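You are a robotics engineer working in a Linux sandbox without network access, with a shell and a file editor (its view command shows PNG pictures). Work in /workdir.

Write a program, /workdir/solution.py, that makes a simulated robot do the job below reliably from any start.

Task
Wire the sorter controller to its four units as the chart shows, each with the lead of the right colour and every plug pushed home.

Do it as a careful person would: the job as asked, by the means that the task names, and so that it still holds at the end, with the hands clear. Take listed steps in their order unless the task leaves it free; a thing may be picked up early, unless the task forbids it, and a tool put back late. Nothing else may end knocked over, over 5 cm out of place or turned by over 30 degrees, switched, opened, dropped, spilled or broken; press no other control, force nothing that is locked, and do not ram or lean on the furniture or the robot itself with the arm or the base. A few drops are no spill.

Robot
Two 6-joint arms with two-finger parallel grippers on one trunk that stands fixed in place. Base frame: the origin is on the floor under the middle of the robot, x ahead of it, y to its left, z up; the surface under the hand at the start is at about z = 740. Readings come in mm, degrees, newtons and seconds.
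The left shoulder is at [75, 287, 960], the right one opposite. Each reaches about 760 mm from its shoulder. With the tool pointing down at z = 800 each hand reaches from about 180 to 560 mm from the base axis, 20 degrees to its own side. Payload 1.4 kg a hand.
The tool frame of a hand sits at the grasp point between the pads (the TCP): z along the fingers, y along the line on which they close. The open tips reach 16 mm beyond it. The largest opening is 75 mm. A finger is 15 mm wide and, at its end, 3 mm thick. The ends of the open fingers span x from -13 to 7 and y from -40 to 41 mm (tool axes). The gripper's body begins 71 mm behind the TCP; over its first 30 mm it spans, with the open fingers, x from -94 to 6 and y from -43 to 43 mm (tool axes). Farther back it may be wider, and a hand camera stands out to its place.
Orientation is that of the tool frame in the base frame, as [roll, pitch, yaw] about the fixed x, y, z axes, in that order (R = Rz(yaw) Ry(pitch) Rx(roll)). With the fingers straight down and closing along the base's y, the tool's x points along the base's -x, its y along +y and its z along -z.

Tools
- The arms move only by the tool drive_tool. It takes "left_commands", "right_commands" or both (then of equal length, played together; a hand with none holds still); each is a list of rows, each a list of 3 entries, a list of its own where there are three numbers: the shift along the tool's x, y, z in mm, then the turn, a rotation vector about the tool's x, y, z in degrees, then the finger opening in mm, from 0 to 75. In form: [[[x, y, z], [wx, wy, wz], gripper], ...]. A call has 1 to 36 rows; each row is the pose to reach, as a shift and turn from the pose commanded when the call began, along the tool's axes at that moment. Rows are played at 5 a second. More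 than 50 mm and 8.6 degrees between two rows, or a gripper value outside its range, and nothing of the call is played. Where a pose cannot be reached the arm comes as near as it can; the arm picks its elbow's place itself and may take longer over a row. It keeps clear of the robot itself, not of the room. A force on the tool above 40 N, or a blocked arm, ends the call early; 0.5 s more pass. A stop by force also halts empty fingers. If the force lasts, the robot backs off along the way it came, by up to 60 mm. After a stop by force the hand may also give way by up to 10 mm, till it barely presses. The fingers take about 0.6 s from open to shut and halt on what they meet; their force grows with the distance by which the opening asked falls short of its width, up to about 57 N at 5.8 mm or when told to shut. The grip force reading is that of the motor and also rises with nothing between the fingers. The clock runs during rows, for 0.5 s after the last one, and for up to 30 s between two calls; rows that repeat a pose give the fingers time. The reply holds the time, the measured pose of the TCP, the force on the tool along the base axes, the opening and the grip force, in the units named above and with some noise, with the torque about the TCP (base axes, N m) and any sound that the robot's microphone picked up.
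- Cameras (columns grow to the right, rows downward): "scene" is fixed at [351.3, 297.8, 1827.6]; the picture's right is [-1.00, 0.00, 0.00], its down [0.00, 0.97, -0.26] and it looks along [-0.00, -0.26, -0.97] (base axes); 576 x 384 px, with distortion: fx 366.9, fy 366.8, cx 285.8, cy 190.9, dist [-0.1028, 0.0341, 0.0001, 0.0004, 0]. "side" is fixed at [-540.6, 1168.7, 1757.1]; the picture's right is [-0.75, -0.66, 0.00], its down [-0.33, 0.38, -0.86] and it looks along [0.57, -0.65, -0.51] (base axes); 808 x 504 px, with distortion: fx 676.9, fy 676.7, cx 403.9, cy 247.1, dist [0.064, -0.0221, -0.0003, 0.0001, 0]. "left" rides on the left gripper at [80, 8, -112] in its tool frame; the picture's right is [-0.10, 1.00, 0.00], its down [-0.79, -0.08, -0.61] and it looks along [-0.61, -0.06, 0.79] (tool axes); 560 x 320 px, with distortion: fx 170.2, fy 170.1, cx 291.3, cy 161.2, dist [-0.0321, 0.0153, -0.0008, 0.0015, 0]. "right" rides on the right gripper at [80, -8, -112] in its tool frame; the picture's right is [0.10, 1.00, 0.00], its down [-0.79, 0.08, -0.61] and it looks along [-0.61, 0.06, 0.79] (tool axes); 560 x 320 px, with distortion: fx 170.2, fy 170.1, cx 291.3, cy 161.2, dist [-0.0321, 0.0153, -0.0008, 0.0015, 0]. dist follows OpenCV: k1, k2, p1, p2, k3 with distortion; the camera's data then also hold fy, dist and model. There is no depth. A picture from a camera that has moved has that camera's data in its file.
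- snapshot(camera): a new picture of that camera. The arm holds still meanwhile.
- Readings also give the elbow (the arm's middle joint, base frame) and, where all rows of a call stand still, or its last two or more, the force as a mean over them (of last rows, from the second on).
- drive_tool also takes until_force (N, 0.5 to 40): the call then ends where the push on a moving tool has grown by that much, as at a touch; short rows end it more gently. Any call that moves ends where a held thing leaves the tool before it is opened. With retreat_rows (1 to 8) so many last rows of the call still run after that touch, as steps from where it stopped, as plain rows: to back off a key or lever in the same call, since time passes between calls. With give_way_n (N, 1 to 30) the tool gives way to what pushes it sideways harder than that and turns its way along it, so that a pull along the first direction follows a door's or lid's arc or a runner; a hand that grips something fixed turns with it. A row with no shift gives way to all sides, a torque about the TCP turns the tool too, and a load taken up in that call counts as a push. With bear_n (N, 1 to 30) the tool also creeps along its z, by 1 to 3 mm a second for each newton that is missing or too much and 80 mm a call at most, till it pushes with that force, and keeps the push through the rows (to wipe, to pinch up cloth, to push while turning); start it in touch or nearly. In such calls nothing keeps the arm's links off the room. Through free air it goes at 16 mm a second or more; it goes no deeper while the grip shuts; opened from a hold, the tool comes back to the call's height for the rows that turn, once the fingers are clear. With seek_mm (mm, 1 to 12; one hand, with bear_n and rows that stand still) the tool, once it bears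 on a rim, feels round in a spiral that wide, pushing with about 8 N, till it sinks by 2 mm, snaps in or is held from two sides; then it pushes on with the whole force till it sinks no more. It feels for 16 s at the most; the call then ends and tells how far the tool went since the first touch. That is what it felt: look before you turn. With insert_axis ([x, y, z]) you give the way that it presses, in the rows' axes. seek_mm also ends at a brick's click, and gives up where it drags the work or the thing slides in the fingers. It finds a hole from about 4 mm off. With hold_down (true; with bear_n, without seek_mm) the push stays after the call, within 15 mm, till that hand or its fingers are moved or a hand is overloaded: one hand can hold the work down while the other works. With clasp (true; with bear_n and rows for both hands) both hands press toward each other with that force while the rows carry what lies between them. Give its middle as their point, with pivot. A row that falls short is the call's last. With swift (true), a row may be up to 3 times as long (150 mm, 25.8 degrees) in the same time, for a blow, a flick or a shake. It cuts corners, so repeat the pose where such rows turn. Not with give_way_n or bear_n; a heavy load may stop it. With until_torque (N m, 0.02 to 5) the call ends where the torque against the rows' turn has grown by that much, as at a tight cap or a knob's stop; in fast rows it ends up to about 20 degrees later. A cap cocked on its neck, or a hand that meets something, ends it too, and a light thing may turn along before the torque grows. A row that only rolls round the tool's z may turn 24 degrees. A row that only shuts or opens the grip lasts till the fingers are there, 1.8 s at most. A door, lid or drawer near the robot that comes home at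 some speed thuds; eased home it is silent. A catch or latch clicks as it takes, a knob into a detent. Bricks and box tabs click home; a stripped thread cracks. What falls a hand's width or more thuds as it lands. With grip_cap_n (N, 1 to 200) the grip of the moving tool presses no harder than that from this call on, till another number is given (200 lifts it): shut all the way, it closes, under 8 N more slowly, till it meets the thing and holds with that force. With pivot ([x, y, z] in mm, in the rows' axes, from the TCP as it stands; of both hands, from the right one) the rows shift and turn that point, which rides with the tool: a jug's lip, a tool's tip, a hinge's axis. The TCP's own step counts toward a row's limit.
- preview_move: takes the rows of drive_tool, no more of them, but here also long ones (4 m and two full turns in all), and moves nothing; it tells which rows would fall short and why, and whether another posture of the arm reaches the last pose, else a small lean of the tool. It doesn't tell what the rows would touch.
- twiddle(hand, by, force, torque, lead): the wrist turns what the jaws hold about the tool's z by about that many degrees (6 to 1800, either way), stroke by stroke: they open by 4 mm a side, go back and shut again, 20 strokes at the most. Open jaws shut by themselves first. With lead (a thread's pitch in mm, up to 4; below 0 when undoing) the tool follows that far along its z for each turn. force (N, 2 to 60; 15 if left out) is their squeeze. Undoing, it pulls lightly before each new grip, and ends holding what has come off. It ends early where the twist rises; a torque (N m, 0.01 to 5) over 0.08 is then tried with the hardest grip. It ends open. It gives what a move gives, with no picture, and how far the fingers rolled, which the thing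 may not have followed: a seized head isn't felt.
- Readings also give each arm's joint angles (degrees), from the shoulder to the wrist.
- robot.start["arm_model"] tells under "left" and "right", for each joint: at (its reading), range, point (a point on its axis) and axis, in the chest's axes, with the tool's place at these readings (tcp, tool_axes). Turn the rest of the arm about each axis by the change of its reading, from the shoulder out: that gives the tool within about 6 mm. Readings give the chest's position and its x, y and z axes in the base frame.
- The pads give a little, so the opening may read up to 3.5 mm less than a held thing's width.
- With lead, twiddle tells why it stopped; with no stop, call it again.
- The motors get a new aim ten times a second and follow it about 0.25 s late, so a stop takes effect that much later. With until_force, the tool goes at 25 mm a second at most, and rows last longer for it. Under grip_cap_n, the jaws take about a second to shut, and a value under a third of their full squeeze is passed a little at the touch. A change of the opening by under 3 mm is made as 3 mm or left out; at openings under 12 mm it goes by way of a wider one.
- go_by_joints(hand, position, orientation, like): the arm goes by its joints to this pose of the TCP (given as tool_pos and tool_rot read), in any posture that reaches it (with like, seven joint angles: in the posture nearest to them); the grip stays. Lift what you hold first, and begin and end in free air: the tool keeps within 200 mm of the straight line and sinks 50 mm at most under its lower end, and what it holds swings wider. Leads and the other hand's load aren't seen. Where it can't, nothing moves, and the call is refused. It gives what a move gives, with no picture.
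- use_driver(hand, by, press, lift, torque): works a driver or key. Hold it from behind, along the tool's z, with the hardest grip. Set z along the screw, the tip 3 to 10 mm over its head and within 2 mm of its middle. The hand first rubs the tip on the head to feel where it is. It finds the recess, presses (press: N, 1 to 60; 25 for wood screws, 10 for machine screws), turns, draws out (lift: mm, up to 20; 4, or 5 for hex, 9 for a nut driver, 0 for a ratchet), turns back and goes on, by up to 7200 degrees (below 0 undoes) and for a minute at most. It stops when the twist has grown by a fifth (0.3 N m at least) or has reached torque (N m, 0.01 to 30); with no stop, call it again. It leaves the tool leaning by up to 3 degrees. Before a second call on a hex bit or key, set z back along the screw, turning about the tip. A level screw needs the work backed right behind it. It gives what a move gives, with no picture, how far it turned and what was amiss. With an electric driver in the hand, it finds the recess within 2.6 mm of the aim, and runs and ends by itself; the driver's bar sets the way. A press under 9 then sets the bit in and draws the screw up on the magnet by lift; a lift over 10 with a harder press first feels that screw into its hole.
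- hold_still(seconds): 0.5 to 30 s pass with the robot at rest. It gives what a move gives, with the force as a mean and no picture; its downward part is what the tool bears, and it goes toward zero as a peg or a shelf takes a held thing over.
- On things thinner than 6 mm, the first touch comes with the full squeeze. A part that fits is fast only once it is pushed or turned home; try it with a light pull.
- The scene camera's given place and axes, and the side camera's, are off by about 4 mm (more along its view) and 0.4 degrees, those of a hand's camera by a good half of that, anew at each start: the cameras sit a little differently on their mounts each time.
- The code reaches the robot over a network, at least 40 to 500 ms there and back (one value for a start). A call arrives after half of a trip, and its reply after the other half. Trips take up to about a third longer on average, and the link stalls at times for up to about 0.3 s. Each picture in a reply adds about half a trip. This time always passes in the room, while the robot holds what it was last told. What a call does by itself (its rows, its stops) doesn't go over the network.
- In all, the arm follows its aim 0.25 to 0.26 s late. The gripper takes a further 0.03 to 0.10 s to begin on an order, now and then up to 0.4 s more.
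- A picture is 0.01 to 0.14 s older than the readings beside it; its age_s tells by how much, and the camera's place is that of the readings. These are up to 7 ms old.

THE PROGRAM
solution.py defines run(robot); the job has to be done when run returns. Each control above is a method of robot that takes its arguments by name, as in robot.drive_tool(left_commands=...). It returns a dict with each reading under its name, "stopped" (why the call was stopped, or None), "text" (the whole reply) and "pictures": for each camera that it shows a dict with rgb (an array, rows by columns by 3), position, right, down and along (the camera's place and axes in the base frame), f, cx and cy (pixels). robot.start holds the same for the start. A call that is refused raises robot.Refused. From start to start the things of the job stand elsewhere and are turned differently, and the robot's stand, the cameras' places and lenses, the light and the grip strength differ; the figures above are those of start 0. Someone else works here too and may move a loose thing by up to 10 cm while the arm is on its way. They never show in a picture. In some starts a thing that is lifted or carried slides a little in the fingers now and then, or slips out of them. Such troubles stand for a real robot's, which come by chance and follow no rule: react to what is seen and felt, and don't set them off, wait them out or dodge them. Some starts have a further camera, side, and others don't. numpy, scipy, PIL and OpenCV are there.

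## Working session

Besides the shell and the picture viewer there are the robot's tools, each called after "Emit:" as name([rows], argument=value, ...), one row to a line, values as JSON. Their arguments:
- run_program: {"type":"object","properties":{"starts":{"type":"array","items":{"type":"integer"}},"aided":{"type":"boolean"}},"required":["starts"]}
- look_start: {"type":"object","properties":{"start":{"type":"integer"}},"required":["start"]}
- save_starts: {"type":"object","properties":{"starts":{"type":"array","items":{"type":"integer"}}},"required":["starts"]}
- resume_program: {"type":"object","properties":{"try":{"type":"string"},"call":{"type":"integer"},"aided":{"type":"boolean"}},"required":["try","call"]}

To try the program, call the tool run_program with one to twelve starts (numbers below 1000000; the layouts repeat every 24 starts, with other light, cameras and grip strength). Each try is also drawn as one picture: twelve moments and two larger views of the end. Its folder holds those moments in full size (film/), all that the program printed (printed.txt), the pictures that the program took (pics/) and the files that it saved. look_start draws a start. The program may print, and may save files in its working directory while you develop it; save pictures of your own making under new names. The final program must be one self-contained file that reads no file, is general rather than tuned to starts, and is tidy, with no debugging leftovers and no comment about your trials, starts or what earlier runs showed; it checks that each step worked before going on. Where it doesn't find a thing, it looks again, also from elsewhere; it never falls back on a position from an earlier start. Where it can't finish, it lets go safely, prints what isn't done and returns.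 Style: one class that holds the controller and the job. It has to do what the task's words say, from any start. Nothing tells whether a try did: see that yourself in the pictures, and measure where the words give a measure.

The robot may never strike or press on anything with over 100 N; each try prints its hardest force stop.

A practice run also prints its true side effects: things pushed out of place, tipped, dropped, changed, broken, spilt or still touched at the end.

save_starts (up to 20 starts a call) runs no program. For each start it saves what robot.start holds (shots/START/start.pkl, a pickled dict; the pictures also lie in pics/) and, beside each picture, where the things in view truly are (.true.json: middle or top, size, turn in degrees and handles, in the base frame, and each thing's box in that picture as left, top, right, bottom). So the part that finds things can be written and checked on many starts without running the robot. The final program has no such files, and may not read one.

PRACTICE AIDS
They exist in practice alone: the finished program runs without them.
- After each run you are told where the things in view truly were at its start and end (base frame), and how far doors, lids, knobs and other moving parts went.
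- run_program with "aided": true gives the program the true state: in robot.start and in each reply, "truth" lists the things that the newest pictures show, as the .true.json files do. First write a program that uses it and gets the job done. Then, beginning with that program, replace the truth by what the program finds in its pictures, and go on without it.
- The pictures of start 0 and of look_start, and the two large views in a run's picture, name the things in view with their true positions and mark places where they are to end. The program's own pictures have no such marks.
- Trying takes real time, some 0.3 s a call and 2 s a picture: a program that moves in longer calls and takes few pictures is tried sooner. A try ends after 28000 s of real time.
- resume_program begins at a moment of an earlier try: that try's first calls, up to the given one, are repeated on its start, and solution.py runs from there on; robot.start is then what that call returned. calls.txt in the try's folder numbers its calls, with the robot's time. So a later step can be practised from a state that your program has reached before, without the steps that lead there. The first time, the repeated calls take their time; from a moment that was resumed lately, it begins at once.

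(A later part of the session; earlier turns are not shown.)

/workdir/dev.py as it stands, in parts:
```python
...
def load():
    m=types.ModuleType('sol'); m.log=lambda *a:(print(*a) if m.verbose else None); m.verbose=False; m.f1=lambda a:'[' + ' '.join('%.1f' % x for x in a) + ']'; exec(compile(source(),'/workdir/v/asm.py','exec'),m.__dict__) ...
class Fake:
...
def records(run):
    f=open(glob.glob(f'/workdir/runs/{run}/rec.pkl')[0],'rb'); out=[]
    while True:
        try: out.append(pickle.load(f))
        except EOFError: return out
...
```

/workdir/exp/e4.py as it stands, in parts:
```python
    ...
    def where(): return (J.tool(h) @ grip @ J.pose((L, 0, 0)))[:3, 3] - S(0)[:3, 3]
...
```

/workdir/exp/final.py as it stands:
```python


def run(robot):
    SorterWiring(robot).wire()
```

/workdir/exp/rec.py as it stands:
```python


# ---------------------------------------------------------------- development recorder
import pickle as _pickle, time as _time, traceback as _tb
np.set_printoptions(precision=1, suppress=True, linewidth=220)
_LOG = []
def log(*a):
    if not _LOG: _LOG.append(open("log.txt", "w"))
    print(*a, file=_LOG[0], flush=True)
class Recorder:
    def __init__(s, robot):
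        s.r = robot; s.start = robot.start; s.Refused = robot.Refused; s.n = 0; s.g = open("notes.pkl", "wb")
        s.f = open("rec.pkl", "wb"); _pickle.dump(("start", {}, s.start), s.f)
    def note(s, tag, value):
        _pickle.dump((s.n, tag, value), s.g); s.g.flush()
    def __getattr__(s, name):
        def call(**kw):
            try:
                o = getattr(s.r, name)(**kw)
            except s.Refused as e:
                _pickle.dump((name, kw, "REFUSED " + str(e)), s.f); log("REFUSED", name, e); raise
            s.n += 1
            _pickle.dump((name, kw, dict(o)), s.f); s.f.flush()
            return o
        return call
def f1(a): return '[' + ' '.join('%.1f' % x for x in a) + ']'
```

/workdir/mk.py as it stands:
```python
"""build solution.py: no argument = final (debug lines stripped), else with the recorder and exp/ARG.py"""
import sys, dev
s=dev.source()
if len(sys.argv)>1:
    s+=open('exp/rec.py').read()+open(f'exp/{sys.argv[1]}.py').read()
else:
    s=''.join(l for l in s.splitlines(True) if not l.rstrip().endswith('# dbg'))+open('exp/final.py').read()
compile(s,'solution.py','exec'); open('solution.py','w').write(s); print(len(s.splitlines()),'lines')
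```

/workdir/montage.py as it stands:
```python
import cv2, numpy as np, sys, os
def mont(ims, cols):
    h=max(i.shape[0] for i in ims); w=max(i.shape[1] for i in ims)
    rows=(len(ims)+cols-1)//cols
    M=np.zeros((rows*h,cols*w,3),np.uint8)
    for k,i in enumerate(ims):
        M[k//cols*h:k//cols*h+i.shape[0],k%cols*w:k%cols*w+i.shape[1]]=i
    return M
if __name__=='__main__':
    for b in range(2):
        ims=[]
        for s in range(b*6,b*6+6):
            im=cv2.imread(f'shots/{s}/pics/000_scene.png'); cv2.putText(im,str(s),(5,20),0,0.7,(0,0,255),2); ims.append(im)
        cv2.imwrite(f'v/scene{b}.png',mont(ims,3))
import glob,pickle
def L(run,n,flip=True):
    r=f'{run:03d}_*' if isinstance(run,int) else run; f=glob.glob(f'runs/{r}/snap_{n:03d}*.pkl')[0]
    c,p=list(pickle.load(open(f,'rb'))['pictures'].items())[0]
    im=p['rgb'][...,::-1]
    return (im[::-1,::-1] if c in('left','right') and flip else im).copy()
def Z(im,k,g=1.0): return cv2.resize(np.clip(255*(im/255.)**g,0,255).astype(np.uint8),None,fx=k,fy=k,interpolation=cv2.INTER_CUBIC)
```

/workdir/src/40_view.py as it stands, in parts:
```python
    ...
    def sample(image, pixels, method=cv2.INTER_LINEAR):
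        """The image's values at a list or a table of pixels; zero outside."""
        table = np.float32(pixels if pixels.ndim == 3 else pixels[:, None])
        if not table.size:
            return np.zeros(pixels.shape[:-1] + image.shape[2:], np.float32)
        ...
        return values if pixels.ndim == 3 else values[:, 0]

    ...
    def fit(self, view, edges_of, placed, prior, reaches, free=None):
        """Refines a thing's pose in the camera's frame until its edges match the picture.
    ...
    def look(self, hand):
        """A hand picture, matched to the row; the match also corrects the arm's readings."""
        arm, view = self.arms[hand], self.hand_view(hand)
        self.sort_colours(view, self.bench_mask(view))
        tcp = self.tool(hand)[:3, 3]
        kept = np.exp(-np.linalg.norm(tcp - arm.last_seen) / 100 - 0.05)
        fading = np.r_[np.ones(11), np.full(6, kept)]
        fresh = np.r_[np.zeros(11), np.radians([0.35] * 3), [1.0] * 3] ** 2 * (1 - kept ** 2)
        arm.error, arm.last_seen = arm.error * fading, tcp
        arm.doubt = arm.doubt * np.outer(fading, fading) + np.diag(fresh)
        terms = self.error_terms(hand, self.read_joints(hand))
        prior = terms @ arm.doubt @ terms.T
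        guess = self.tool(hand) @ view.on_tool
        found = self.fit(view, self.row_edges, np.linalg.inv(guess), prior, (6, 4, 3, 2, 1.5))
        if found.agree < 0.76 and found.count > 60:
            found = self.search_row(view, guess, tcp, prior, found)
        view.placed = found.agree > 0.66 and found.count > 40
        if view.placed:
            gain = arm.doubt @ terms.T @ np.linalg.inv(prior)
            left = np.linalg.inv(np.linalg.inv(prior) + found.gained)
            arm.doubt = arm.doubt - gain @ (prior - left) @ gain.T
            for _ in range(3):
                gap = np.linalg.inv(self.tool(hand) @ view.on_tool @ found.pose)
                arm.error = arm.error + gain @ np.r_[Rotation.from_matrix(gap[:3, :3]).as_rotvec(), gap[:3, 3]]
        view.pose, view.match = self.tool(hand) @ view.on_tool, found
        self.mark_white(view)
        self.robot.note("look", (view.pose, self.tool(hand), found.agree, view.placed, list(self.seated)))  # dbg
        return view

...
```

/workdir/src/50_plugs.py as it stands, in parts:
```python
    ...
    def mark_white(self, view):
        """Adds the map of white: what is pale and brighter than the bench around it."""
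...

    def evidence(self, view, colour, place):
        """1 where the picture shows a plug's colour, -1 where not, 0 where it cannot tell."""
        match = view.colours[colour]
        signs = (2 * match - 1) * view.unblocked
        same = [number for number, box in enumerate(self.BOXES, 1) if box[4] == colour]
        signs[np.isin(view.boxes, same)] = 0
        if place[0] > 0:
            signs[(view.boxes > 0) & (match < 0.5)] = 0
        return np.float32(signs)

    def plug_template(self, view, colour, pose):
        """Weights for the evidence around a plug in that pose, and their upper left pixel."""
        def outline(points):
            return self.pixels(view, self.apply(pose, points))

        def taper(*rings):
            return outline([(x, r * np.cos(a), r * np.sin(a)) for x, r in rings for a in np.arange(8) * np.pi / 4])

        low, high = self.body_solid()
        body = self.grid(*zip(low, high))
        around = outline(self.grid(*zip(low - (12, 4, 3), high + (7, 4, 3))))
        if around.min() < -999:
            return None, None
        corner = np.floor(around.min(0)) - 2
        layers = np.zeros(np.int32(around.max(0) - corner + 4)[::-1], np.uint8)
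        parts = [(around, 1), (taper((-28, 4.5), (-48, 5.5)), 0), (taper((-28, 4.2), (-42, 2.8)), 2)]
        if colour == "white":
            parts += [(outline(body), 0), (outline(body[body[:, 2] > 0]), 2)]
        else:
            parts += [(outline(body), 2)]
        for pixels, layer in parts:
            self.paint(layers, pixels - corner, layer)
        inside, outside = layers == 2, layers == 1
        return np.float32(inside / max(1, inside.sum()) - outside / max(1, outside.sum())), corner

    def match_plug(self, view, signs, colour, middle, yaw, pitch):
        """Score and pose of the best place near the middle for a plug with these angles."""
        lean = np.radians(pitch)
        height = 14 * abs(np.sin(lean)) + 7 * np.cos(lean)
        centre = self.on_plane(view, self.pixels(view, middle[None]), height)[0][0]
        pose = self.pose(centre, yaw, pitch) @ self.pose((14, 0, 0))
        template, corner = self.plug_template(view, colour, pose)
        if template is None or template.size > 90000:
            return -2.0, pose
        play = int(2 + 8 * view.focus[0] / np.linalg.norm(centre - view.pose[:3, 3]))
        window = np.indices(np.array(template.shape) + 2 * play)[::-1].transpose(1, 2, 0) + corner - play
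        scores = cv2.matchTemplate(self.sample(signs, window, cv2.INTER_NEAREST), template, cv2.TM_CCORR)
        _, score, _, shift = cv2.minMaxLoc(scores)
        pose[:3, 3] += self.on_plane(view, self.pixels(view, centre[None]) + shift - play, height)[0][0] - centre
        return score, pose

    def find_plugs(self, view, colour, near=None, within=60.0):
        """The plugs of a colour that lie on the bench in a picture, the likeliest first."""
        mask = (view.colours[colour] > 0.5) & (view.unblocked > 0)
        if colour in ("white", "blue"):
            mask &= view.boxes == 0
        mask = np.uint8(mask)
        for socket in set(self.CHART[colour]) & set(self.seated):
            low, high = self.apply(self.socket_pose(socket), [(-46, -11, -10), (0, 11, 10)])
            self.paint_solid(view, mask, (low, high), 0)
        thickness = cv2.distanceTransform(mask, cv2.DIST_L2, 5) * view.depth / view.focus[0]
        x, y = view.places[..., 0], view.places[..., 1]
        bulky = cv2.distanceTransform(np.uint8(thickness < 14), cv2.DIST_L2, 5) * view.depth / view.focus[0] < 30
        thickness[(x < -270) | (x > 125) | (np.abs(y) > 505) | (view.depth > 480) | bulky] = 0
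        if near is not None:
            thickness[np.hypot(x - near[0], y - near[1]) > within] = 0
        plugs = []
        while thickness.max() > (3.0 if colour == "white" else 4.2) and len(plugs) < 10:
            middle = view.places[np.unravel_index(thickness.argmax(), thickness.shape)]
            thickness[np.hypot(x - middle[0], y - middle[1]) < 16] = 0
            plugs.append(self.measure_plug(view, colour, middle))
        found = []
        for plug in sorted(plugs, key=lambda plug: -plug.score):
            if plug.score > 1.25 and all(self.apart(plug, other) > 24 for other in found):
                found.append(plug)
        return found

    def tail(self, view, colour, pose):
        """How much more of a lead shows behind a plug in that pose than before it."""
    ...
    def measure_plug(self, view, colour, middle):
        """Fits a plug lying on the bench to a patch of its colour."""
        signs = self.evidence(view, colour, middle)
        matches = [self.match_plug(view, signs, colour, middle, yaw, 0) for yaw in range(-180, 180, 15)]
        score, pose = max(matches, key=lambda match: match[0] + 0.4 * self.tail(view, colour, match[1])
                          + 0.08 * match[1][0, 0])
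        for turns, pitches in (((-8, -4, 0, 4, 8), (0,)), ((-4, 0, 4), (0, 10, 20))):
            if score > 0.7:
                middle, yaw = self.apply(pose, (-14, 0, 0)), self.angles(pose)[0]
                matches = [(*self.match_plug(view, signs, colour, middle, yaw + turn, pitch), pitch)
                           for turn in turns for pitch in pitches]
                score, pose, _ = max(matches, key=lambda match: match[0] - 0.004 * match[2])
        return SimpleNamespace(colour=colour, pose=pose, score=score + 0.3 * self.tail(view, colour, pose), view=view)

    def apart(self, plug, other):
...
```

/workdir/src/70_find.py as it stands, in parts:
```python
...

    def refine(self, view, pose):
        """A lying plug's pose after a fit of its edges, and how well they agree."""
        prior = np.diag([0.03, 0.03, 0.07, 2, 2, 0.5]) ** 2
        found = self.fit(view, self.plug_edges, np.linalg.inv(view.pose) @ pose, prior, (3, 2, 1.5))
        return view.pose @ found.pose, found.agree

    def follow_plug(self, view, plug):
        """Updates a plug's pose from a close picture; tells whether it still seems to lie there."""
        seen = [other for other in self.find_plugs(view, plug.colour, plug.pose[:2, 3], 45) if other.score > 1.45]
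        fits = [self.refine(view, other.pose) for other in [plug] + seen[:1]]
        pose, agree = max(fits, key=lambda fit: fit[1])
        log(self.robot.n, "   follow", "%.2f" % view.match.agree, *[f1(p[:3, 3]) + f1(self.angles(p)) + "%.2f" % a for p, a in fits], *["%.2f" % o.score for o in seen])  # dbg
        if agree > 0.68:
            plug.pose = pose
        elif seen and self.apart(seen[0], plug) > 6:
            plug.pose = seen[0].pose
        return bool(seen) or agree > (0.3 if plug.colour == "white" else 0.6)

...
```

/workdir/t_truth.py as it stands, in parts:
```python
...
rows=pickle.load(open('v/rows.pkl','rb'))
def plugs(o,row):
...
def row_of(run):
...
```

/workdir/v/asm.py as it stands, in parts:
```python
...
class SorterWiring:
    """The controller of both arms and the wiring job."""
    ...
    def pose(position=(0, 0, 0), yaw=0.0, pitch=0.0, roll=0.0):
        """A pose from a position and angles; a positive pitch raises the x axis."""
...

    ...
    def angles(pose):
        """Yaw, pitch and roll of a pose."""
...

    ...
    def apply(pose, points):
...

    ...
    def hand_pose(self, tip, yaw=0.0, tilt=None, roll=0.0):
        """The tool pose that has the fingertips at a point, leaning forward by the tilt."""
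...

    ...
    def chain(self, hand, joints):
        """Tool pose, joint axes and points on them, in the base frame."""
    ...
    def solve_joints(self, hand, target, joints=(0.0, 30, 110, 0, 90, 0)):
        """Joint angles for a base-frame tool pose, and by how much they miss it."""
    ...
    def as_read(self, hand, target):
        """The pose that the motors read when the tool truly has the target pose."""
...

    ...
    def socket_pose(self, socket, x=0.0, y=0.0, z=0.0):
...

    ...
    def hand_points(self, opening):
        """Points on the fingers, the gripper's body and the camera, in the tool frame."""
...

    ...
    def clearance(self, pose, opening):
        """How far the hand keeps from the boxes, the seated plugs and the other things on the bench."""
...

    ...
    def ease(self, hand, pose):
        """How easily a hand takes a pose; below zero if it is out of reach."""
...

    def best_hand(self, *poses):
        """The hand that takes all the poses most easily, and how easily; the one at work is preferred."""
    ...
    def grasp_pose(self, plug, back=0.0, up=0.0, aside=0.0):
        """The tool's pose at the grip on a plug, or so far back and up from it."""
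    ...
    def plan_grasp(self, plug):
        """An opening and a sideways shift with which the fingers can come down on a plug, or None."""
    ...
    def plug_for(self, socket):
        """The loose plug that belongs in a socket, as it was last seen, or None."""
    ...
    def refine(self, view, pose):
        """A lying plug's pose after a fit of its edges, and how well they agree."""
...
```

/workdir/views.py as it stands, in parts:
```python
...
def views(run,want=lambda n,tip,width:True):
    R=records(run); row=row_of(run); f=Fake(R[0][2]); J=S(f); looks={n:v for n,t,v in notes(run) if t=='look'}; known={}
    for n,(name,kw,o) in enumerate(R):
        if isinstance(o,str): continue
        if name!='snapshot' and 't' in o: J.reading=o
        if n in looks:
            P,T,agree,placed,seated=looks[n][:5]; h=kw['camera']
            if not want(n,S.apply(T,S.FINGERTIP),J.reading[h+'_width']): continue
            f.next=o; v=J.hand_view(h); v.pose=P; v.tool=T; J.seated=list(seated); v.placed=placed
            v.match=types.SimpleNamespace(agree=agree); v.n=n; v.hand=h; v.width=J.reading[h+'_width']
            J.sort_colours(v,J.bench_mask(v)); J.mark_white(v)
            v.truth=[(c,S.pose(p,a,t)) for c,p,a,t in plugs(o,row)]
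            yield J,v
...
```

```bash
cd /workdir; cat > t_before.py <<'E'
"""true poses of the loose plugs at the start of each connect"""
from dev import *
from t_truth import plugs,row_of
import sys,re
for run in sys.argv[1:]:
    R=records(run); row=row_of(run); print(run)
    marks=[(int(l.split()[0]),l.split()[3]) for l in open(f'runs/{run}/log.txt') if '== connect' in l]
    last={}
    for (n,s),(n2,_) in zip(marks,marks[1:]+[(len(R),0)]):
        for k in range(n+1,min(n2,len(R))):
            if R[k][0]=='snapshot':
                P=plugs(R[k][2],row)
                print(' ',k,s.ljust(7),*['%s(%d,%d,%d)'%(c[0],p[0],p[1],a) for c,p,a,t in sorted(P,key=lambda q:-q[1][1]) if p[2]<30]); break
E
python3 t_before.py 013_start0 013_start7 013_start12 013_start20
```

```text
013_start0
  13 B       y(-20,430,-4) r(-16,388,-1) r(-23,98,-1) y(-46,41,-4) w(-16,-32,12) b(54,-127,-15) b(-21,-407,-15) w(63,-414,12)
  35 D       y(-21,430,9) r(-16,388,-1) r(-23,98,-1) w(-16,-32,12) b(-21,-407,-15) w(63,-414,12)
  57 A       y(-21,429,14) r(-45,225,14) w(-16,-32,12) b(54,-127,-15) b(-21,-407,-15) w(63,-414,12)
  69 C       y(-21,429,14) r(-45,224,13) w(-63,58,-38) b(52,-134,-29) b(-61,-302,22) w(-49,-350,-37)
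  84 C       y(-21,429,14) r(-45,224,13) w(-63,60,-33) b(-87,-81,-63) b(-120,-239,16) w(-48,-347,-30)
  107 SENSOR  y(-21,429,14) r(-45,224,13) w(-62,61,-32) b(-120,-245,18) w(-48,-345,-28)
  129 GATES   r(-46,223,13) w(-62,61,-31) b(-120,-245,18) w(-48,-345,-28)
  152 BELT    w(-62,61,-31) b(-120,-245,18) w(-48,-345,-28)
  193 A       w(-56,70,-34) w(-72,-181,33) b(-173,-201,12)
  218 BELT    w(-75,-186,38) b(-172,-211,12)
  240 COUNTER b(-119,-177,47)
013_start7
  14 B       y(20,409,-9) r(-83,390,11) r(-28,105,11) y(-43,24,-9) w(-62,-23,-10) b(-45,-105,16) b(33,-384,16) w(-128,-408,-10)
  36 A       y(20,409,-2) r(-83,390,11) r(-28,105,11) w(-62,-23,-10) b(-45,-105,16) b(33,-384,16) w(-128,-408,-10)
  59 C       y(20,409,-2) r(-83,390,11) r(-28,105,11) b(-45,-105,16) w(-133,-360,-43) b(33,-384,16)
  83 D       y(20,409,-2) r(-83,390,11) r(-28,105,11) b(-18,-313,-2) w(-133,-360,-43)
  96 D       r(-110,264,21) y(-64,210,-32) r(-41,-18,19) b(-18,-313,-2) w(-132,-359,-42)
  119 BELT    r(-105,246,43) y(-53,178,-42) b(-9,-12,65) b(-23,-315,11) w(-131,-358,-40)
  142 SENSOR  r(-105,246,43) y(-53,178,-42) b(-9,-12,65) b(-23,-315,11)
  164 GATES   r(-105,244,43) b(-9,-12,65) b(-23,-315,11)
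  183 COUNTER r(-105,244,43) b(-9,-12,65) b(-23,-315,11)
  209 COUNTER r(-105,244,43) b(-9,-12,65) b(-23,-315,11)
  256 GATES   r(-105,244,43) b(-12,13,45)
  272 GATES   r(-105,244,43) b(-12,13,45)
  288 GATES   r(-105,244,43) b(-12,13,45)
013_start12
  14 B       y(-127,401,-2) r(-85,321,13) r(-20,38,13) y(-143,27,-5) w(-69,-8,-12) b(-43,-92,1) b(-36,-382,1) w(-126,-385,-7)
  38 A       y(-128,404,8) r(-85,321,13) r(-20,38,13) w(-69,-8,-12) b(-43,-92,1) b(-36,-382,1) w(-126,-385,-7)
  61 C       y(-128,404,8) r(-85,321,13) r(-20,38,13) b(-43,-92,1) w(-130,-360,-42) b(-36,-382,1)
  83 D       y(-128,404,8) r(-85,321,13) r(-20,38,13) b(-49,-328,-17) w(-130,-360,-42)
  98 D       y(-127,405,22) r(-85,321,12) r(-18,57,25) b(-49,-328,-17) w(-125,-344,-54)
  110 BELT    r(-160,167,0) r(-81,14,80) y(-255,-3,177) b(-49,-328,-17) w(-125,-345,-50)
  117 GATES   r(-160,167,0) y(-253,51,168) r(-81,14,80) b(-49,-328,-17) w(-123,-346,-50)
  139 D       r(-160,167,0) y(-253,51,168) r(-81,14,80) b(-49,-328,-17) w(-123,-346,-50)
  162 COUNTER y(-256,30,171) r(-82,-25,71) b(-49,-328,-17) w(-122,-346,-48)
  191 BELT    y(-256,30,171) r(-82,-25,71) b(-69,-285,9) w(-122,-346,-48)
  213 GATES   y(-256,30,171) r(-82,-25,71) b(-67,-295,4)
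  226 COUNTER y(-256,30,171) r(-77,-64,50) b(-66,-296,0)
  251 SENSOR  y(-256,30,171) r(-77,-64,50)
  277 SENSOR  y(-256,30,171) r(-77,-64,50)
  299 SENSOR  y(-256,30,171) r(-77,-64,50)
  321 GATES   y(-256,30,171) r(-77,-64,50)
  345 SENSOR  y(-256,30,171) r(-77,-64,50)
  367 GATES   y(-256,30,171) r(-77,-64,50)
013_start20
  14 B       y(-96,413,-1) r(-69,311,11) r(-11,27,11) y(-106,23,-1) w(-52,-42,-7) b(-87,-85,0) b(-85,-375,0) w(-98,-429,-7)
  37 A       y(-96,413,8) r(-69,311,11) r(-11,27,11) w(-52,-42,-7) b(-87,-85,0) b(-85,-375,0) w(-98,-429,-7)
  72 C       y(-96,413,10) r(-69,311,11) w(-66,94,12) r(-11,27,12) b(-86,-84,-9) b(-85,-374,-10) w(-142,-384,-62)
  95 D       y(-96,413,10) r(-69,311,11) w(-66,94,13) r(-11,27,12) b(-102,-329,-27) w(-139,-377,-59)
  107 BELT    y(-92,394,24) r(-69,267,17) w(-71,101,16) r(-16,-10,20) b(-102,-329,-28) w(-139,-377,-59)
  132 A       y(-90,394,13) r(-69,266,5) w(-59,191,-4) r(-11,-12,6) b(-103,-326,-28)
  153 D       y(-90,393,12) r(-69,266,5) w(-55,85,-45) r(-11,-12,6) b(-103,-324,-26)
  166 GATES   y(-90,393,10) r(-74,209,18) w(-55,87,-45) r(-69,-91,5) b(-101,-317,-21)
  193 SENSOR  y(-90,393,10) w(-8,111,-30) r(-68,-95,-7) b(-101,-317,-21)
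  218 COUNTER w(-8,111,-30) r(-68,-95,-7) b(-101,-317,-21)
  246 A       w(-8,111,-29) r(-68,-95,-7)
  275 D       r(-68,-95,-7)
  298 SENSOR 
  316 A      
  342 SENSOR 
  358 SENSOR 
```

```bash
cd /workdir; cat t_find.py t_seat.py; ls shots | head -30 | tr '\n' ' '; ls shots/0 shots/0/pics; ls runs | tr '\n' ' '; du -sh runs; df -h . | tail -1
```

```text
from views import *
import sys,time
ims=[]; stat={c:[0,0,0,0] for c in S.CHART}; errs=[]; t0=time.time()
def patch(J,v,P,label):
    u=J.pixels(v,S.apply(P,[(-14,0,0)]))[0]; x,y=int(np.clip(u[0],40,520)),int(np.clip(u[1],30,290))
    im=cv2.resize(np.uint8(255*v.rgb[y-30:y+30,x-40:x+40,::-1]**.8)[::-1,::-1],None,fx=2.5,fy=2.5,interpolation=cv2.INTER_CUBIC)
    cv2.putText(im,label,(2,12),0,.42,(255,0,255)); ims.append(im)
for run in runs(*sys.argv[1:]):
  last=None; seenstate={}
  for J,v in views(run,lambda n,tip,w:tip[2]>70 and w>60):
    tip=S.apply(v.tool,S.FINGERTIP); key=(tuple(np.round(tip[:2]/40)),v.hand,tuple(sorted(tuple(np.round(G[:2,3]/8)) for c,G in v.truth)))
    if key in seenstate: continue
    seenstate[key]=1
    J.seated=[s for s,y in S.SOCKETS.items() for c,G in v.truth if s in S.CHART[c] and abs(G[1,3]-y)<4 and abs(G[2,3]-38)<4 and G[0,3]>-8]+[s for s in J.seated]
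    for c in S.CHART:
        if not J.empty_sockets(c): continue
        found=J.find_plugs(v,c); T=[G for cc,G in v.truth if cc==c and 0<G[2,3]<25]
        mid=lambda P:S.apply(P,(-14,0,0))
        for G in T:
            d=np.linalg.norm(mid(G)-v.pose[:3,3])
            if d>300 or not J.in_plain_view(v,types.SimpleNamespace(pose=G)): continue
            stat[c][0]+=1; near=[p for p in found if np.linalg.norm(mid(p.pose)-mid(G))<20]
            if not near: stat[c][1]+=1; patch(J,v,G,f'MISS {run[9:]}/{v.n}{c[0]} d{d:.0f}'); continue
            D=np.linalg.inv(G)@near[0].pose; a=S.angles(D)[0]
            if abs(a)>25: stat[c][2]+=1; patch(J,v,G,f'YAW{a:.0f} {run[9:]}/{v.n}{c[0]} {near[0].score:.1f}')
            else: errs.append((*S.apply(D,(-14,0,0))+(14,0,0),a,near[0].score))
        for p in found:
            if all(np.linalg.norm(mid(p.pose)-mid(G))>=20 for G in T): stat[c][3]+=1; patch(J,v,p.pose,f'FALSE {run[9:]}/{v.n}{c[0]} {p.score:.1f}')
print('n miss yaw false',stat,np.mean(errs,0),np.std(errs,0),time.time()-t0)
cv2.imwrite('v/a.png',mont(ims[:72],9))
from views import *
import sys
rows=[]
for run in runs(*sys.argv[1:]):
  for J,v in views(run,lambda n,tip,w:tip[2]>60 and n<260):
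    for s,y in S.SOCKETS.items():
      for c,G in v.truth:
        if s in S.CHART[c] and abs(G[1,3]-y)<4 and abs(G[2,3]-38)<4 and G[0,3]>-8:
            e=v.pose[:3,3]-S.apply(G,(-14,0,0)); d=np.linalg.norm(e)
            if d>330: continue
            fits=[J.fit(v,J.plug_edges,np.linalg.inv(v.pose)@J.socket_pose(s,x),np.diag([.005,.015,.03,2,.5,.3])**2,(2,1.5)) for x in(0,-3,-6)]
            f=max(fits,key=lambda f:f.agree)
            if f.count<40: continue
            rows.append(('wyrb'.index(c[0]),d,np.degrees(np.arccos(-e[0]/d)),(v.pose@f.pose)[0,3]-G[0,3],f.agree))
A=np.array(rows)
for c in range(4):
  for lo,hi in((0,38),(38,50),(50,90)):
    B=A[(A[:,0]==c)&(A[:,2]>lo)&(A[:,2]<=hi)]
    if len(B): print('wyrb'[c],lo,len(B),B[:,1:].mean(0),B[:,3].std().round(2),np.abs(B[:,3]).max().round(1))
0 1 10 11 12 13 14 15 16 17 18 19 2 20 21 22 23 3 4 5 6 7 8 9 shots/0:
pics
start.pkl

shots/0/pics:
000_left.json
000_left.png
000_left.true.json
000_right.json
000_right.png
000_right.true.json
000_scene.json
000_scene.png
000_scene.true.json
000_side.json
000_side.png
000_side.true.json
002_start1 004_start0 005_start8 006_start10 006_start3 007_start0 007_start1 007_start10 007_start11 007_start2 007_start3 007_start4 007_start5 007_start6 007_start7 007_start8 007_start9 008_start2 009_start2 010_start2 010_start7 011_start2 012_start12 012_start19 012_start2 012_start20 013_start0 013_start12 013_start20 013_start7 883M	runs
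/dev/vda        252G  3.8G   78G   5% /
```

```bash
cd /workdir; cat > lay.py <<'E'
"""the 24 layouts with the true plugs as the program's knowledge"""
from dev import *
from t_truth import plugs,rows
import json
m=load(); S=m.SorterWiring
def layout(k):
    st=pickle.load(open(f'shots/{k}/start.pkl','rb')); J=S(Fake(st)); J.row=S.pose((rows[k][0],rows[k][1],740))
    T=[]
    for cam in('scene','side','left','right'):
        p=f'shots/{k}/pics/000_{cam}.true.json'
        if os.path.exists(p):
            j=json.load(open(p)); T+=j if isinstance(j,list) else j.get('things',j.get('truth'))
    for c,f,a,p in plugs({'truth':T},rows[k]):
        if all(np.linalg.norm(q.pose[:3,3]-f)>5 for q in J.loose[c]): J.loose[c].append(types.SimpleNamespace(colour=c,pose=S.pose(f,a,p),score=2,view=None,covered=0,shifts=0))
    return J
if __name__=='__main__':
  for k in range(24):
    J=layout(k); out=[]
    for s in S.SOCKETS:
        p=J.plug_for(s)
        if p is None: out.append(s+' unknown'); continue
        plan=J.plan_grasp(p); g=J.grasp_pose(p.pose); h,e=J.best_hand(g,J.grasp_pose(J.socket_pose(s)))
        if plan is None or e<8 or plan[0]<34 or abs(S.angles(p.pose)[1])>4: out.append('%s(%d,%d,%d,%d|%d) %s c%.0f e%.0f'%(s,*p.pose[:3,3],*S.angles(p.pose)[:2],plan,J.clearance(g,26),e))
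    print(k,*out,sep='  ')
E
python3 lay.py
```

```text
0  C(54,-127,7,-14|0) None c-19 e71
1  COUNTER(108,-344,7,27|0) None c-25 e43
2  BELT(-170,-417,13,-25|12) (34, 0) c56 e24
3  SENSOR(-126,414,7,12|0) (34, 0) c58 e1  A(-181,-15,18,23|23) (34, 0) c167 e70  BELT(-128,-401,8,7|-2) (34, 0) c50 e5  COUNTER(-134,-315,7,-14|0) (34, 0) c119 e-19
4  GATES(-134,340,7,19|0) (34, 0) c115 e-13  B(-50,13,7,-8|0) (30, 0) c48 e65  BELT(-156,-422,9,-13|2) (34, 0) c47 e-5
5  C(76,-130,7,-9|0) None c-23 e44
6
7  BELT(-128,-408,7,-9|0) (34, 0) c56 e-4
8
9  COUNTER(-121,-296,7,8|0) (34, 0) c111 e-13
10
11  GATES(-118,359,7,8|0) (34, 0) c102 e6
12
13  GATES(40,344,7,-26|0) None c-4 e79  COUNTER(-47,-364,7,15|0) (30, 0) c50 e55
14  GATES(108,423,7,-24|0) None c-13 e50  D(-8,158,7,-24|0) (30, -2) c4 e40  COUNTER(-47,-390,7,0|0) (30, 0) c50 e49
15  B(-165,24,12,-23|7) (34, 0) c153 e52  BELT(25,-348,7,6|0) None c-4 e89  COUNTER(-124,-332,7,-9|0) (34, 0) c112 e-14
16
17
18  BELT(87,-370,7,17|0) None c3 e62
19
20
21
22  GATES(82,350,7,-27|0) None c-5 e48
23
```

```bash
cd /workdir; cat > t_reach.py <<'E'
from lay import *
J=layout(3); print(J.arms['right'].limits.T, rows[3])
for run in sorted(os.listdir('runs'))[-8:]:
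    R=records(run); mx=0; oo=[]
    for n,(name,kw,o) in enumerate(R):
        if isinstance(o,str) or 't' not in o: continue
        for h in S.HANDS:
            j=np.array(o[h+'_joint angles'])[J.arms[h].joints]; mx=max(mx,j[2])
            if h+' hand out of reach' in o.get('text',''): oo.append((n,np.round(j).astype(int).tolist()))
    print(run,mx,oo[:4])
for x in(-110,-135,-160,-185):
    print(x,[[round(J.solve_joints('right',J.as_read('right',J.hand_pose((x-23,y,1),0,t)))[0][2]) for t in(38,30,20,10)] for y in(-150,-220,-290,-360,-430)])
print([[round(J.ease('left',J.hand_pose((x-23,y,1),yaw,38))) for yaw in(-20,0,20)] for x in(-135,) for y in(-150,-220,-290,-360)])
E
python3 t_reach.py; grep -l preview exp/* | head
```

```text
[[-148.  -88.    2.  -88.    2. -118.]
 [ 173.  118.  175.   88.  178.  118.]] (483, 4.6)
012_start12 136.6 []
012_start19 134.3 []
012_start2 143.3 []
012_start20 139.7 []
013_start0 149.6 []
013_start12 151.8 [(80, [32, 71, 19, 81, 96, 30]), (158, [44, 70, 21, 68, 108, 38])]
013_start20 144.2 [(91, [36, 71, 18, 76, 100, 38])]
013_start7 157.6 []
-110 [[146, 139, 129, 118], [155, 147, 137, 125], [159, 151, 140, 128], [158, 149, 139, 127], [150, 143, 133, 122]]
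-135 [[151, 144, 134, 124], [160, 153, 142, 132], [165, 157, 146, 135], [163, 155, 145, 133], [155, 148, 138, 128]]
-160 [[155, 148, 140, 130], [165, 158, 148, 138], [171, 163, 152, 141], [168, 161, 150, 140], [160, 153, 144, 134]]
-185 [[158, 152, 144, 135], [170, 163, 153, 143], [175, 168, 158, 147], [174, 166, 156, 145], [164, 157, 149, 139]]
[[54, 40, 17], [25, -6, -50], [-50, -50, -50], [-50, -50, -50]]
```

```bash
cd /workdir; cat > exp/near.py <<'E'
def run(robot):
    J = SorterWiring(Recorder(robot)); h="right"
    for y in (-150,-290,-400):
      for x in (350,335,320,305,290,270):
        T=J.hand_pose((x,y,742),0,38); over=J.hand_pose((x+20,y,850),0,25)
        steps=[np.linalg.inv(J.arms[h].commanded)@p for p in (over,T)]
        rows=[[s[:3,3].tolist(),Rotation.from_matrix(s[:3,:3]).as_rotvec(degrees=True).tolist(),34.] for s in steps]
        o=robot.preview_move(right_commands=rows)
        print(y,x,round(J.solve_joints(h,T)[0][2]),o["text"][:150].replace("\n"," "))
E
python3 mk.py near
```

```text
1187 lines
```

Emit:
run_program(starts=[3])

```text
start 3: the program ran to its end; ended at 8 s after 18 calls; force stops 0; side effects: none; picture: runs/014_start3/film.png
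truly, at the start (base frame, mm): yellow lead middle [304.0, 209.0, 743.0]; yellow plug middle [349.0, 418.0, 747.0], turned -78.0 degrees; yellow plug middle [433.0, 37.0, 747.0], turned -78.0 degrees; red lead middle [355.0, 263.0, 743.0]; red plug middle [424.0, 405.0, 747.0], turned -93.0 degrees; red plug middle [411.0, 115.0, 747.0], turned -92.0 degrees; white lead middle [248.0, -222.0, 707.0]; white plug middle [294.0, -14.0, 755.0], turned -67.0 degrees; white plug middle [346.0, -398.0, 749.0], turned -83.0 degrees; blue lead middle [317.0, -152.0, 743.0]; blue plug middle [417.0, -29.0, 747.0], turned -105.0 degrees; blue plug middle [341.0, -309.0, 747.0], turned -105.0 degrees
truly, at the end (base frame, mm): yellow lead middle [304.0, 209.0, 743.0]; yellow plug middle [349.0, 418.0, 747.0], turned -78.0 degrees; yellow plug middle [433.0, 37.0, 747.0], turned -78.0 degrees; red lead middle [355.0, 263.0, 743.0]; red plug middle [424.0, 405.0, 747.0], turned -93.0 degrees; red plug middle [411.0, 115.0, 747.0], turned -92.0 degrees; white lead middle [248.0, -222.0, 707.0]; white plug middle [294.0, -14.0, 755.0], turned -67.0 degrees; white plug middle [346.0, -398.0, 749.0], turned -83.0 degrees; blue lead middle [317.0, -152.0, 743.0]; blue plug middle [417.0, -29.0, 747.0], turned -105.0 degrees; blue plug middle [341.0, -309.0, 747.0], turned -105.0 degrees
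-150 350 147 every row is in reach
-150 335 150 every row is in reach
-150 320 152 right hand would fall short: row 2 (row 2: the arm would meet the robot's body; short by 14.0 mm and 2.0 degrees; no clear posture reaches the last po
-150 305 155 right hand would fall short: row 2 (row 2: the arm would meet the robot's body; short by 53.0 mm and 6.0 degrees; no clear posture reaches the last po
-150 290 157 right hand would fall short: row 2 (row 2: the arm would meet the robot's body; short by 57.0 mm and 6.0 degrees; no clear posture reaches the last po
-150 270 160 right hand would fall short: row 2 (row 2: the arm would meet the robot's body; short by 59.0 mm and 7.0 degrees; no clear posture reaches the last po
-290 350 159 every row is in reach
-290 335 163 every row is in reach
-290 320 166 right hand would fall short: row 2 (row 2: the arm would meet the robot's body; short by 17.0 mm and 2.0 degrees; no clear posture reaches the last po
-290 305 170 right hand would fall short: row 2 (row 2: the arm would meet the robot's body; short by 52.0 mm and 6.0 degrees; no clear posture reaches the last po
-290 290 173 right hand would fall short: row 2 (row 2: the arm would meet the robot's body; short by 57.0 mm and 6.0 degrees; no clear posture reaches the last po
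-290 270 175 right hand would fall short: row 2 (row 2: the arm would meet the robot's body; short by 59.0 mm and 7.0 degrees; no clear posture reaches the last po
-400 350 154 every row is in reach
-400 335 157 every row is in reach
-400 320 160 right hand would fall short: row 2 (row 2: the arm would meet the robot's body; short by 15.0 mm and 2.0 degrees; no clear posture reaches the last po
-400 305 163 right hand would fall short: row 2 (row 2: the arm would meet the robot's body; short by 54.0 mm and 6.0 degrees; no clear posture reaches the last po
-400 290 165 right hand would fall short: row 2 (row 2: the arm would meet the robot's body; short by 57.0 mm and 6.0 degrees; no clear posture reaches the last po
-400 270 169 right hand would fall short: row 2 (row 2: the arm would meet the robot's body; short by 59.0 mm and 7.0 degrees; no clear posture reaches the last po
```

```bash
cd /workdir; cat > exp/near.py <<'E'
def run(robot):
    J = SorterWiring(Recorder(robot)); h="right"
    def ok(T):
        over=J.pose((30,0,100))@T
        steps=[np.linalg.inv(J.arms[h].commanded)@p for p in (over,T)]
        rows=[[s[:3,3].tolist(),Rotation.from_matrix(s[:3,:3]).as_rotvec(degrees=True).tolist(),34.] for s in steps]
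        return "every row" in robot.preview_move(right_commands=rows)["text"]
    for y,z,yaw,tilt in [(-200,742,0,t) for t in(38,30,22,14,5)]+[(-200,z,0,38) for z in(770,800,850)]+[(-200,850,0,18),(-200,742,30,38),(-200,742,-30,38),(0,742,0,38),(-60,742,0,38),(-500,742,0,38),(-290,850,0,18)]:
        lo,hi=170,370
        for _ in range(6):
            x=(lo+hi)/2
            if ok(J.hand_pose((x,y,z),yaw,tilt)): hi=x
            else: lo=x
        T=J.hand_pose((hi,y,z),yaw,tilt); P=J.apply(T,J.hand_points(34)); j=J.solve_joints(h,T)[0]; pts=J.chain(h,j)[2]
        print(y,z,yaw,tilt,'limit',round(hi),'rear',f1(P[P[:,0].argmin()]),'wrist',f1(pts[4]),'elbow',round(j[2]))
E
python3 mk.py near
```

```text
1193 lines
```

Emit:
run_program(starts=[3])

```text
start 3: the program ran to its end; ended at 40 s after 90 calls; force stops 0; side effects: none; picture: runs/015_start3/film.png
truly, at the start (base frame, mm): yellow lead middle [304.0, 209.0, 743.0]; yellow plug middle [349.0, 418.0, 747.0], turned -78.0 degrees; yellow plug middle [433.0, 37.0, 747.0], turned -78.0 degrees; red lead middle [355.0, 263.0, 743.0]; red plug middle [424.0, 405.0, 747.0], turned -93.0 degrees; red plug middle [411.0, 115.0, 747.0], turned -92.0 degrees; white lead middle [248.0, -222.0, 707.0]; white plug middle [294.0, -14.0, 755.0], turned -67.0 degrees; white plug middle [346.0, -398.0, 749.0], turned -83.0 degrees; blue lead middle [317.0, -152.0, 743.0]; blue plug middle [417.0, -29.0, 747.0], turned -105.0 degrees; blue plug middle [341.0, -309.0, 747.0], turned -105.0 degrees
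truly, at the end (base frame, mm): yellow lead middle [304.0, 209.0, 743.0]; yellow plug middle [349.0, 418.0, 747.0], turned -78.0 degrees; yellow plug middle [433.0, 37.0, 747.0], turned -78.0 degrees; red lead middle [355.0, 263.0, 743.0]; red plug middle [424.0, 405.0, 747.0], turned -93.0 degrees; red plug middle [411.0, 115.0, 747.0], turned -92.0 degrees; white lead middle [248.0, -222.0, 707.0]; white plug middle [294.0, -14.0, 755.0], turned -67.0 degrees; white plug middle [346.0, -398.0, 749.0], turned -83.0 degrees; blue lead middle [317.0, -152.0, 743.0]; blue plug middle [417.0, -29.0, 747.0], turned -105.0 degrees; blue plug middle [341.0, -309.0, 747.0], turned -105.0 degrees
-200 742 0 38 limit 326 rear [157.8 -232.0 803.3] wrist [283.0 -185.2 939.5] elbow 158
-200 742 0 30 limit 317 rear [158.6 -232.0 826.1] wrist [301.4 -185.0 943.6] elbow 153
-200 742 0 22 limit 304 rear [159.4 -232.0 847.3] wrist [317.1 -184.9 943.8] elbow 148
-200 742 0 14 limit 289 rear [159.8 -232.0 866.5] wrist [329.4 -184.9 940.0] elbow 143
-200 742 0 5 limit 254 rear [146.5 -232.0 885.1] wrist [325.3 -184.3 931.2] elbow 141
-200 770 0 38 limit 326 rear [157.8 -232.0 831.3] wrist [283.0 -185.2 967.5] elbow 157
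-200 800 0 38 limit 326 rear [157.8 -232.0 861.3] wrist [283.0 -185.2 997.5] elbow 155
-200 850 0 38 limit 173 rear [4.7 -232.0 911.3] wrist [115.4 -165.0 1036.2] elbow 160
-200 850 0 18 limit 173 rear [35.8 -232.0 965.2] wrist [193.1 -173.5 1048.2] elbow 152
-200 742 30 38 limit 304 rear [142.5 -256.5 803.3] wrist [271.5 -225.7 941.0] elbow 165
-200 742 -30 38 limit 314 rear [151.9 -143.5 803.3] wrist [281.9 -142.2 929.2] elbow 150
0 742 0 38 limit 370 rear [201.6 -32.0 803.3] wrist [320.0 27.8 934.2] elbow 114
-60 742 0 38 limit 326 rear [157.8 -92.0 803.3] wrist [276.4 -32.5 934.4] elbow 134
-500 742 0 38 limit 220 rear [51.6 -532.0 803.3] wrist [163.0 -534.5 928.8] elbow 153
-290 850 0 18 limit 261 rear [123.3 -322.0 965.2] wrist [290.2 -288.1 1051.3] elbow 145
```

```bash
cd /workdir; cp -r src src_013; python3 - <<'E'
import re
p='src/50_plugs.py'; s=open(p).read()
s=s.replace('''    def evidence(self, view, colour, place):''','''    def bridge_crossings(self, view):
        """Lets each lead's colour run on where a lead of another colour lies across it."""
        seen = {colour: view.colours[colour] for colour in self.CHART}
        for colour, match in seen.items():
            others = np.max([seen[other] for other in seen if other != colour], axis=0)
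            closed = cv2.morphologyEx(match, cv2.MORPH_CLOSE, cv2.getStructuringElement(cv2.MORPH_ELLIPSE, (9, 9)))
            view.colours[colour] = np.maximum(match, np.minimum(closed, cv2.dilate(others, np.ones((3, 3)))))

    def evidence(self, view, colour, place):''')
s=s.replace('''        thickness[(x < -270) | (x > 125) | (np.abs(y) > 505) | (view.depth > 480) | bulky] = 0''','''        beyond = x > np.where(np.abs(y) < 325, 88, 150)
        thickness[(x < -270) | beyond | (np.abs(y) > 505) | (view.depth > 480) | bulky] = 0''')
open(p,'w').write(s)
p='src/40_view.py'; s=open(p).read()
s=s.replace('''        self.mark_white(view)
''','''        self.mark_white(view)
        self.bridge_crossings(view)
''')
open(p,'w').write(s)
s=open('views.py').read().replace('J.mark_white(v)','J.mark_white(v); J.bridge_crossings(v)'); open('views.py','w').write(s)
s=open('t_find.py').read()
s=s.replace("        for p in found:\n","        for p in found:\n            allp.append((c[0],any(np.linalg.norm(mid(p.pose)-mid(G))<20 for G in T),p.score,J.refine(v,p.pose)[1],np.linalg.norm(mid(p.pose)-v.pose[:3,3])))\n").replace("ims=[];","ims=[]; allp=[];")
s+='''
for c in 'wyrb':
  for t in (True,False):
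    A=np.array([a[2:] for a in allp if a[0]==c and a[1]==t])
    if len(A): print(c,t,len(A),*[np.percentile(A[:,i],(0,10,50,90,100)) for i in range(3)])
pickle.dump(allp,open('v/allp.pkl','wb'))
'''
open('t_find.py','w').write(s)
E
python3 t_find.py 013
```

```text
n miss yaw false {'white': [36, 1, 0, 12], 'yellow': [14, 0, 0, 2], 'blue': [33, 0, 0, 1], 'red': [62, 16, 0, 0]} [-0.22  0.21 -0.22 -0.29  1.81] [2.02 1.1  0.89 4.07 0.2 ] 79.1601984500885
w True 77 [1.27 1.48 1.75 1.92 2.04] [0.47 0.6  0.78 0.89 0.94] [216.81 246.69 306.14 482.   563.81]
w False 12 [1.26 1.27 1.37 1.56 1.57] [0.09 0.11 0.25 0.37 0.73] [265.69 283.9  301.15 454.47 706.57]
y True 43 [1.29 1.55 1.99 2.09 2.11] [0.46 0.56 0.77 0.91 0.94] [239.03 264.12 372.4  522.64 643.48]
y False 2 [1.3  1.3  1.33 1.36 1.37] [0.39 0.41 0.49 0.57 0.59] [469.84 483.23 536.78 590.34 603.73]
r True 108 [1.26 1.37 1.82 1.98 2.06] [0.49 0.71 0.84 0.94 1.  ] [209.76 247.28 318.13 465.18 605.95]
b True 91 [1.28 1.5  1.83 1.94 1.99] [0.41 0.74 0.89 0.97 1.  ] [209.26 262.66 333.26 537.85 624.67]
b False 1 [1.53 1.53 1.53 1.53 1.53] [0.6 0.6 0.6 0.6 0.6] [432.47 432.47 432.47 432.47 432.47]
```

View /workdir/v/a.png

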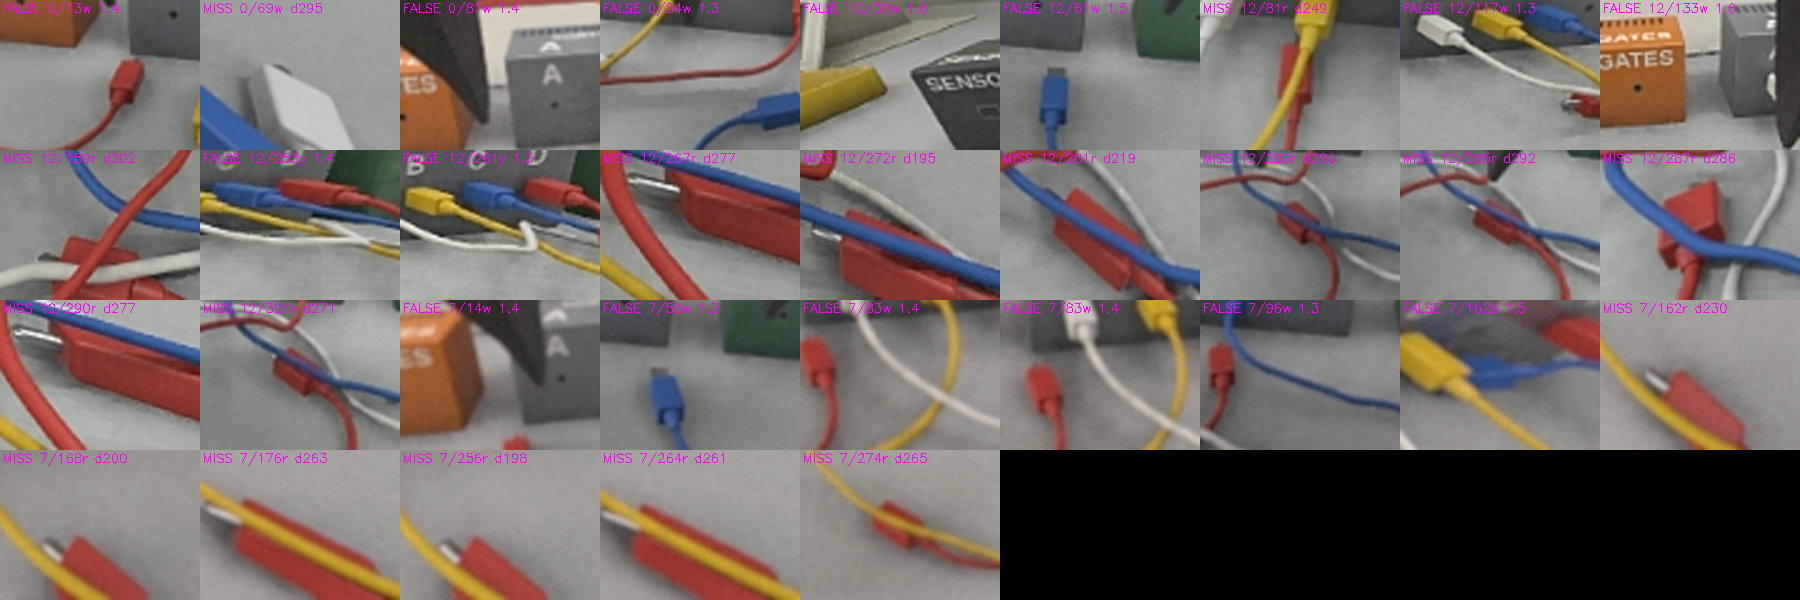

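```bash
cd /workdir; python3 - <<'E'
p='src/50_plugs.py'; s=open(p).read()
a=s.index('    def bridge_crossings'); b=s.index('    def plug_template')
s=s[:a]+'''    def mark_crossings(self, view):
        """Adds for each colour the map of the other leads, and lets it run on beneath them."""
        seen, view.others = {colour: view.colours[colour] for colour in self.CHART}, {}
        for colour, match in seen.items():
            others = np.max([seen[other] for other in seen if other != colour], axis=0) * (view.boxes == 0)
            view.others[colour] = cv2.dilate(others, np.ones((3, 3))) * (1 - match)
            closed = cv2.morphologyEx(match, cv2.MORPH_CLOSE, cv2.getStructuringElement(cv2.MORPH_ELLIPSE, (13, 13)))
            view.colours[colour] = np.maximum(match, np.minimum(closed, view.others[colour]))

    def evidence(self, view, colour, place):
        """Two layers: 1 on a plug's colour, -1 off it and 0 where there is no telling; and what may hide it."""
        match = view.colours[colour]
        signs = (2 * match - 1) * view.unblocked
        same = [number for number, box in enumerate(self.BOXES, 1) if box[4] == colour]
        signs[np.isin(view.boxes, same)] = 0
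        if place[0] > 0:
            signs[(view.boxes > 0) & (match < 0.5)] = 0
        return np.float32(np.dstack([signs, view.others[colour] * (1 - match) * view.unblocked]))

'''+s[b:]
s=s.replace('''        scores = cv2.matchTemplate(self.sample(signs, window, cv2.INTER_NEAREST), template, cv2.TM_CCORR)
        _, score, _, shift = cv2.minMaxLoc(scores)
''','''        shown, hidden = cv2.split(self.sample(signs, window, cv2.INTER_NEAREST))
        excused = np.minimum(1.5 * cv2.matchTemplate(hidden, np.maximum(template, 0), cv2.TM_CCORR), 0.6)
        _, score, _, shift = cv2.minMaxLoc(cv2.matchTemplate(shown, template, cv2.TM_CCORR) + excused)
''')
s=s.replace('''        while thickness.max() > (3.0 if colour == "white" else 4.2) and len(plugs) < 10:''','''        while thickness.max() > (3.0 if colour == "white" else 3.8) and len(plugs) < 10:''')
s=s.replace('''        return SimpleNamespace(colour=colour, pose=pose, score=score + 0.3 * self.tail(view, colour, pose), view=view)
''','''        plug = SimpleNamespace(colour=colour, pose=pose, score=score + 0.3 * self.tail(view, colour, pose), view=view)
        if plug.score > 1.1:
            fitted, agree = self.refine(view, plug)
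            plug.pose, plug.score = fitted if agree > 0.7 else pose, plug.score + 0.8 * (agree - 0.75)
        return plug

    def refine(self, view, plug):
        """A lying plug's pose after a fit of its edges, and how well they agree."""
        prior = np.diag([0.03, 0.03, 0.07, 2, 2, 0.5]) ** 2
        found = self.fit(view, self.plug_edges, np.linalg.inv(view.pose) @ plug.pose, prior, (3, 2, 1.5))
        return view.pose @ found.pose, found.agree
''')
open(p,'w').write(s)
p='src/70_find.py'; s=open(p).read()
a=s.index('    def refine'); b=s.index('    def follow_plug'); s=s[:a]+s[b:]; open(p,'w').write(s)
for p in('src/40_view.py','views.py'):
    s=open(p).read().replace('bridge_crossings','mark_crossings'); open(p,'w').write(s)
s=open('t_find.py').read().replace('J.refine(v,p.pose)','J.refine(v,p)'); open('t_find.py','w').write(s)
E
python3 t_find.py 013
```

```text
n miss yaw false {'white': [36, 1, 1, 4], 'yellow': [14, 0, 0, 0], 'blue': [33, 0, 0, 1], 'red': [62, 8, 3, 0]} [ 0.51 -0.03 -0.23 -0.01  1.92] [1.35 1.03 0.89 2.89 0.19] 141.01165199279785
w True 77 [1.27 1.5  1.8  1.98 2.16] [0.37 0.62 0.79 0.89 0.94] [216.9  247.07 305.27 482.83 649.93]
w False 4 [1.26 1.27 1.31 1.36 1.37] [0.37 0.4  0.53 0.69 0.73] [237.48 289.04 432.87 491.37 506.36]
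y True 42 [1.32 1.55 1.99 2.18 2.26] [0.5  0.6  0.79 0.92 0.96] [239.03 264.27 366.3  524.66 633.81]
r True 128 [1.26 1.51 1.93 2.12 2.24] [0.54 0.69 0.85 0.95 1.  ] [210.71 249.55 318.11 456.01 601.45]
b True 90 [1.31 1.57 1.96 2.08 2.16] [0.5  0.79 0.9  0.97 1.  ] [209.02 262.76 333.84 527.13 643.01]
b False 1 [1.66 1.66 1.66 1.66 1.66] [0.59 0.59 0.59 0.59 0.59] [429.44 429.44 429.44 429.44 429.44]
```

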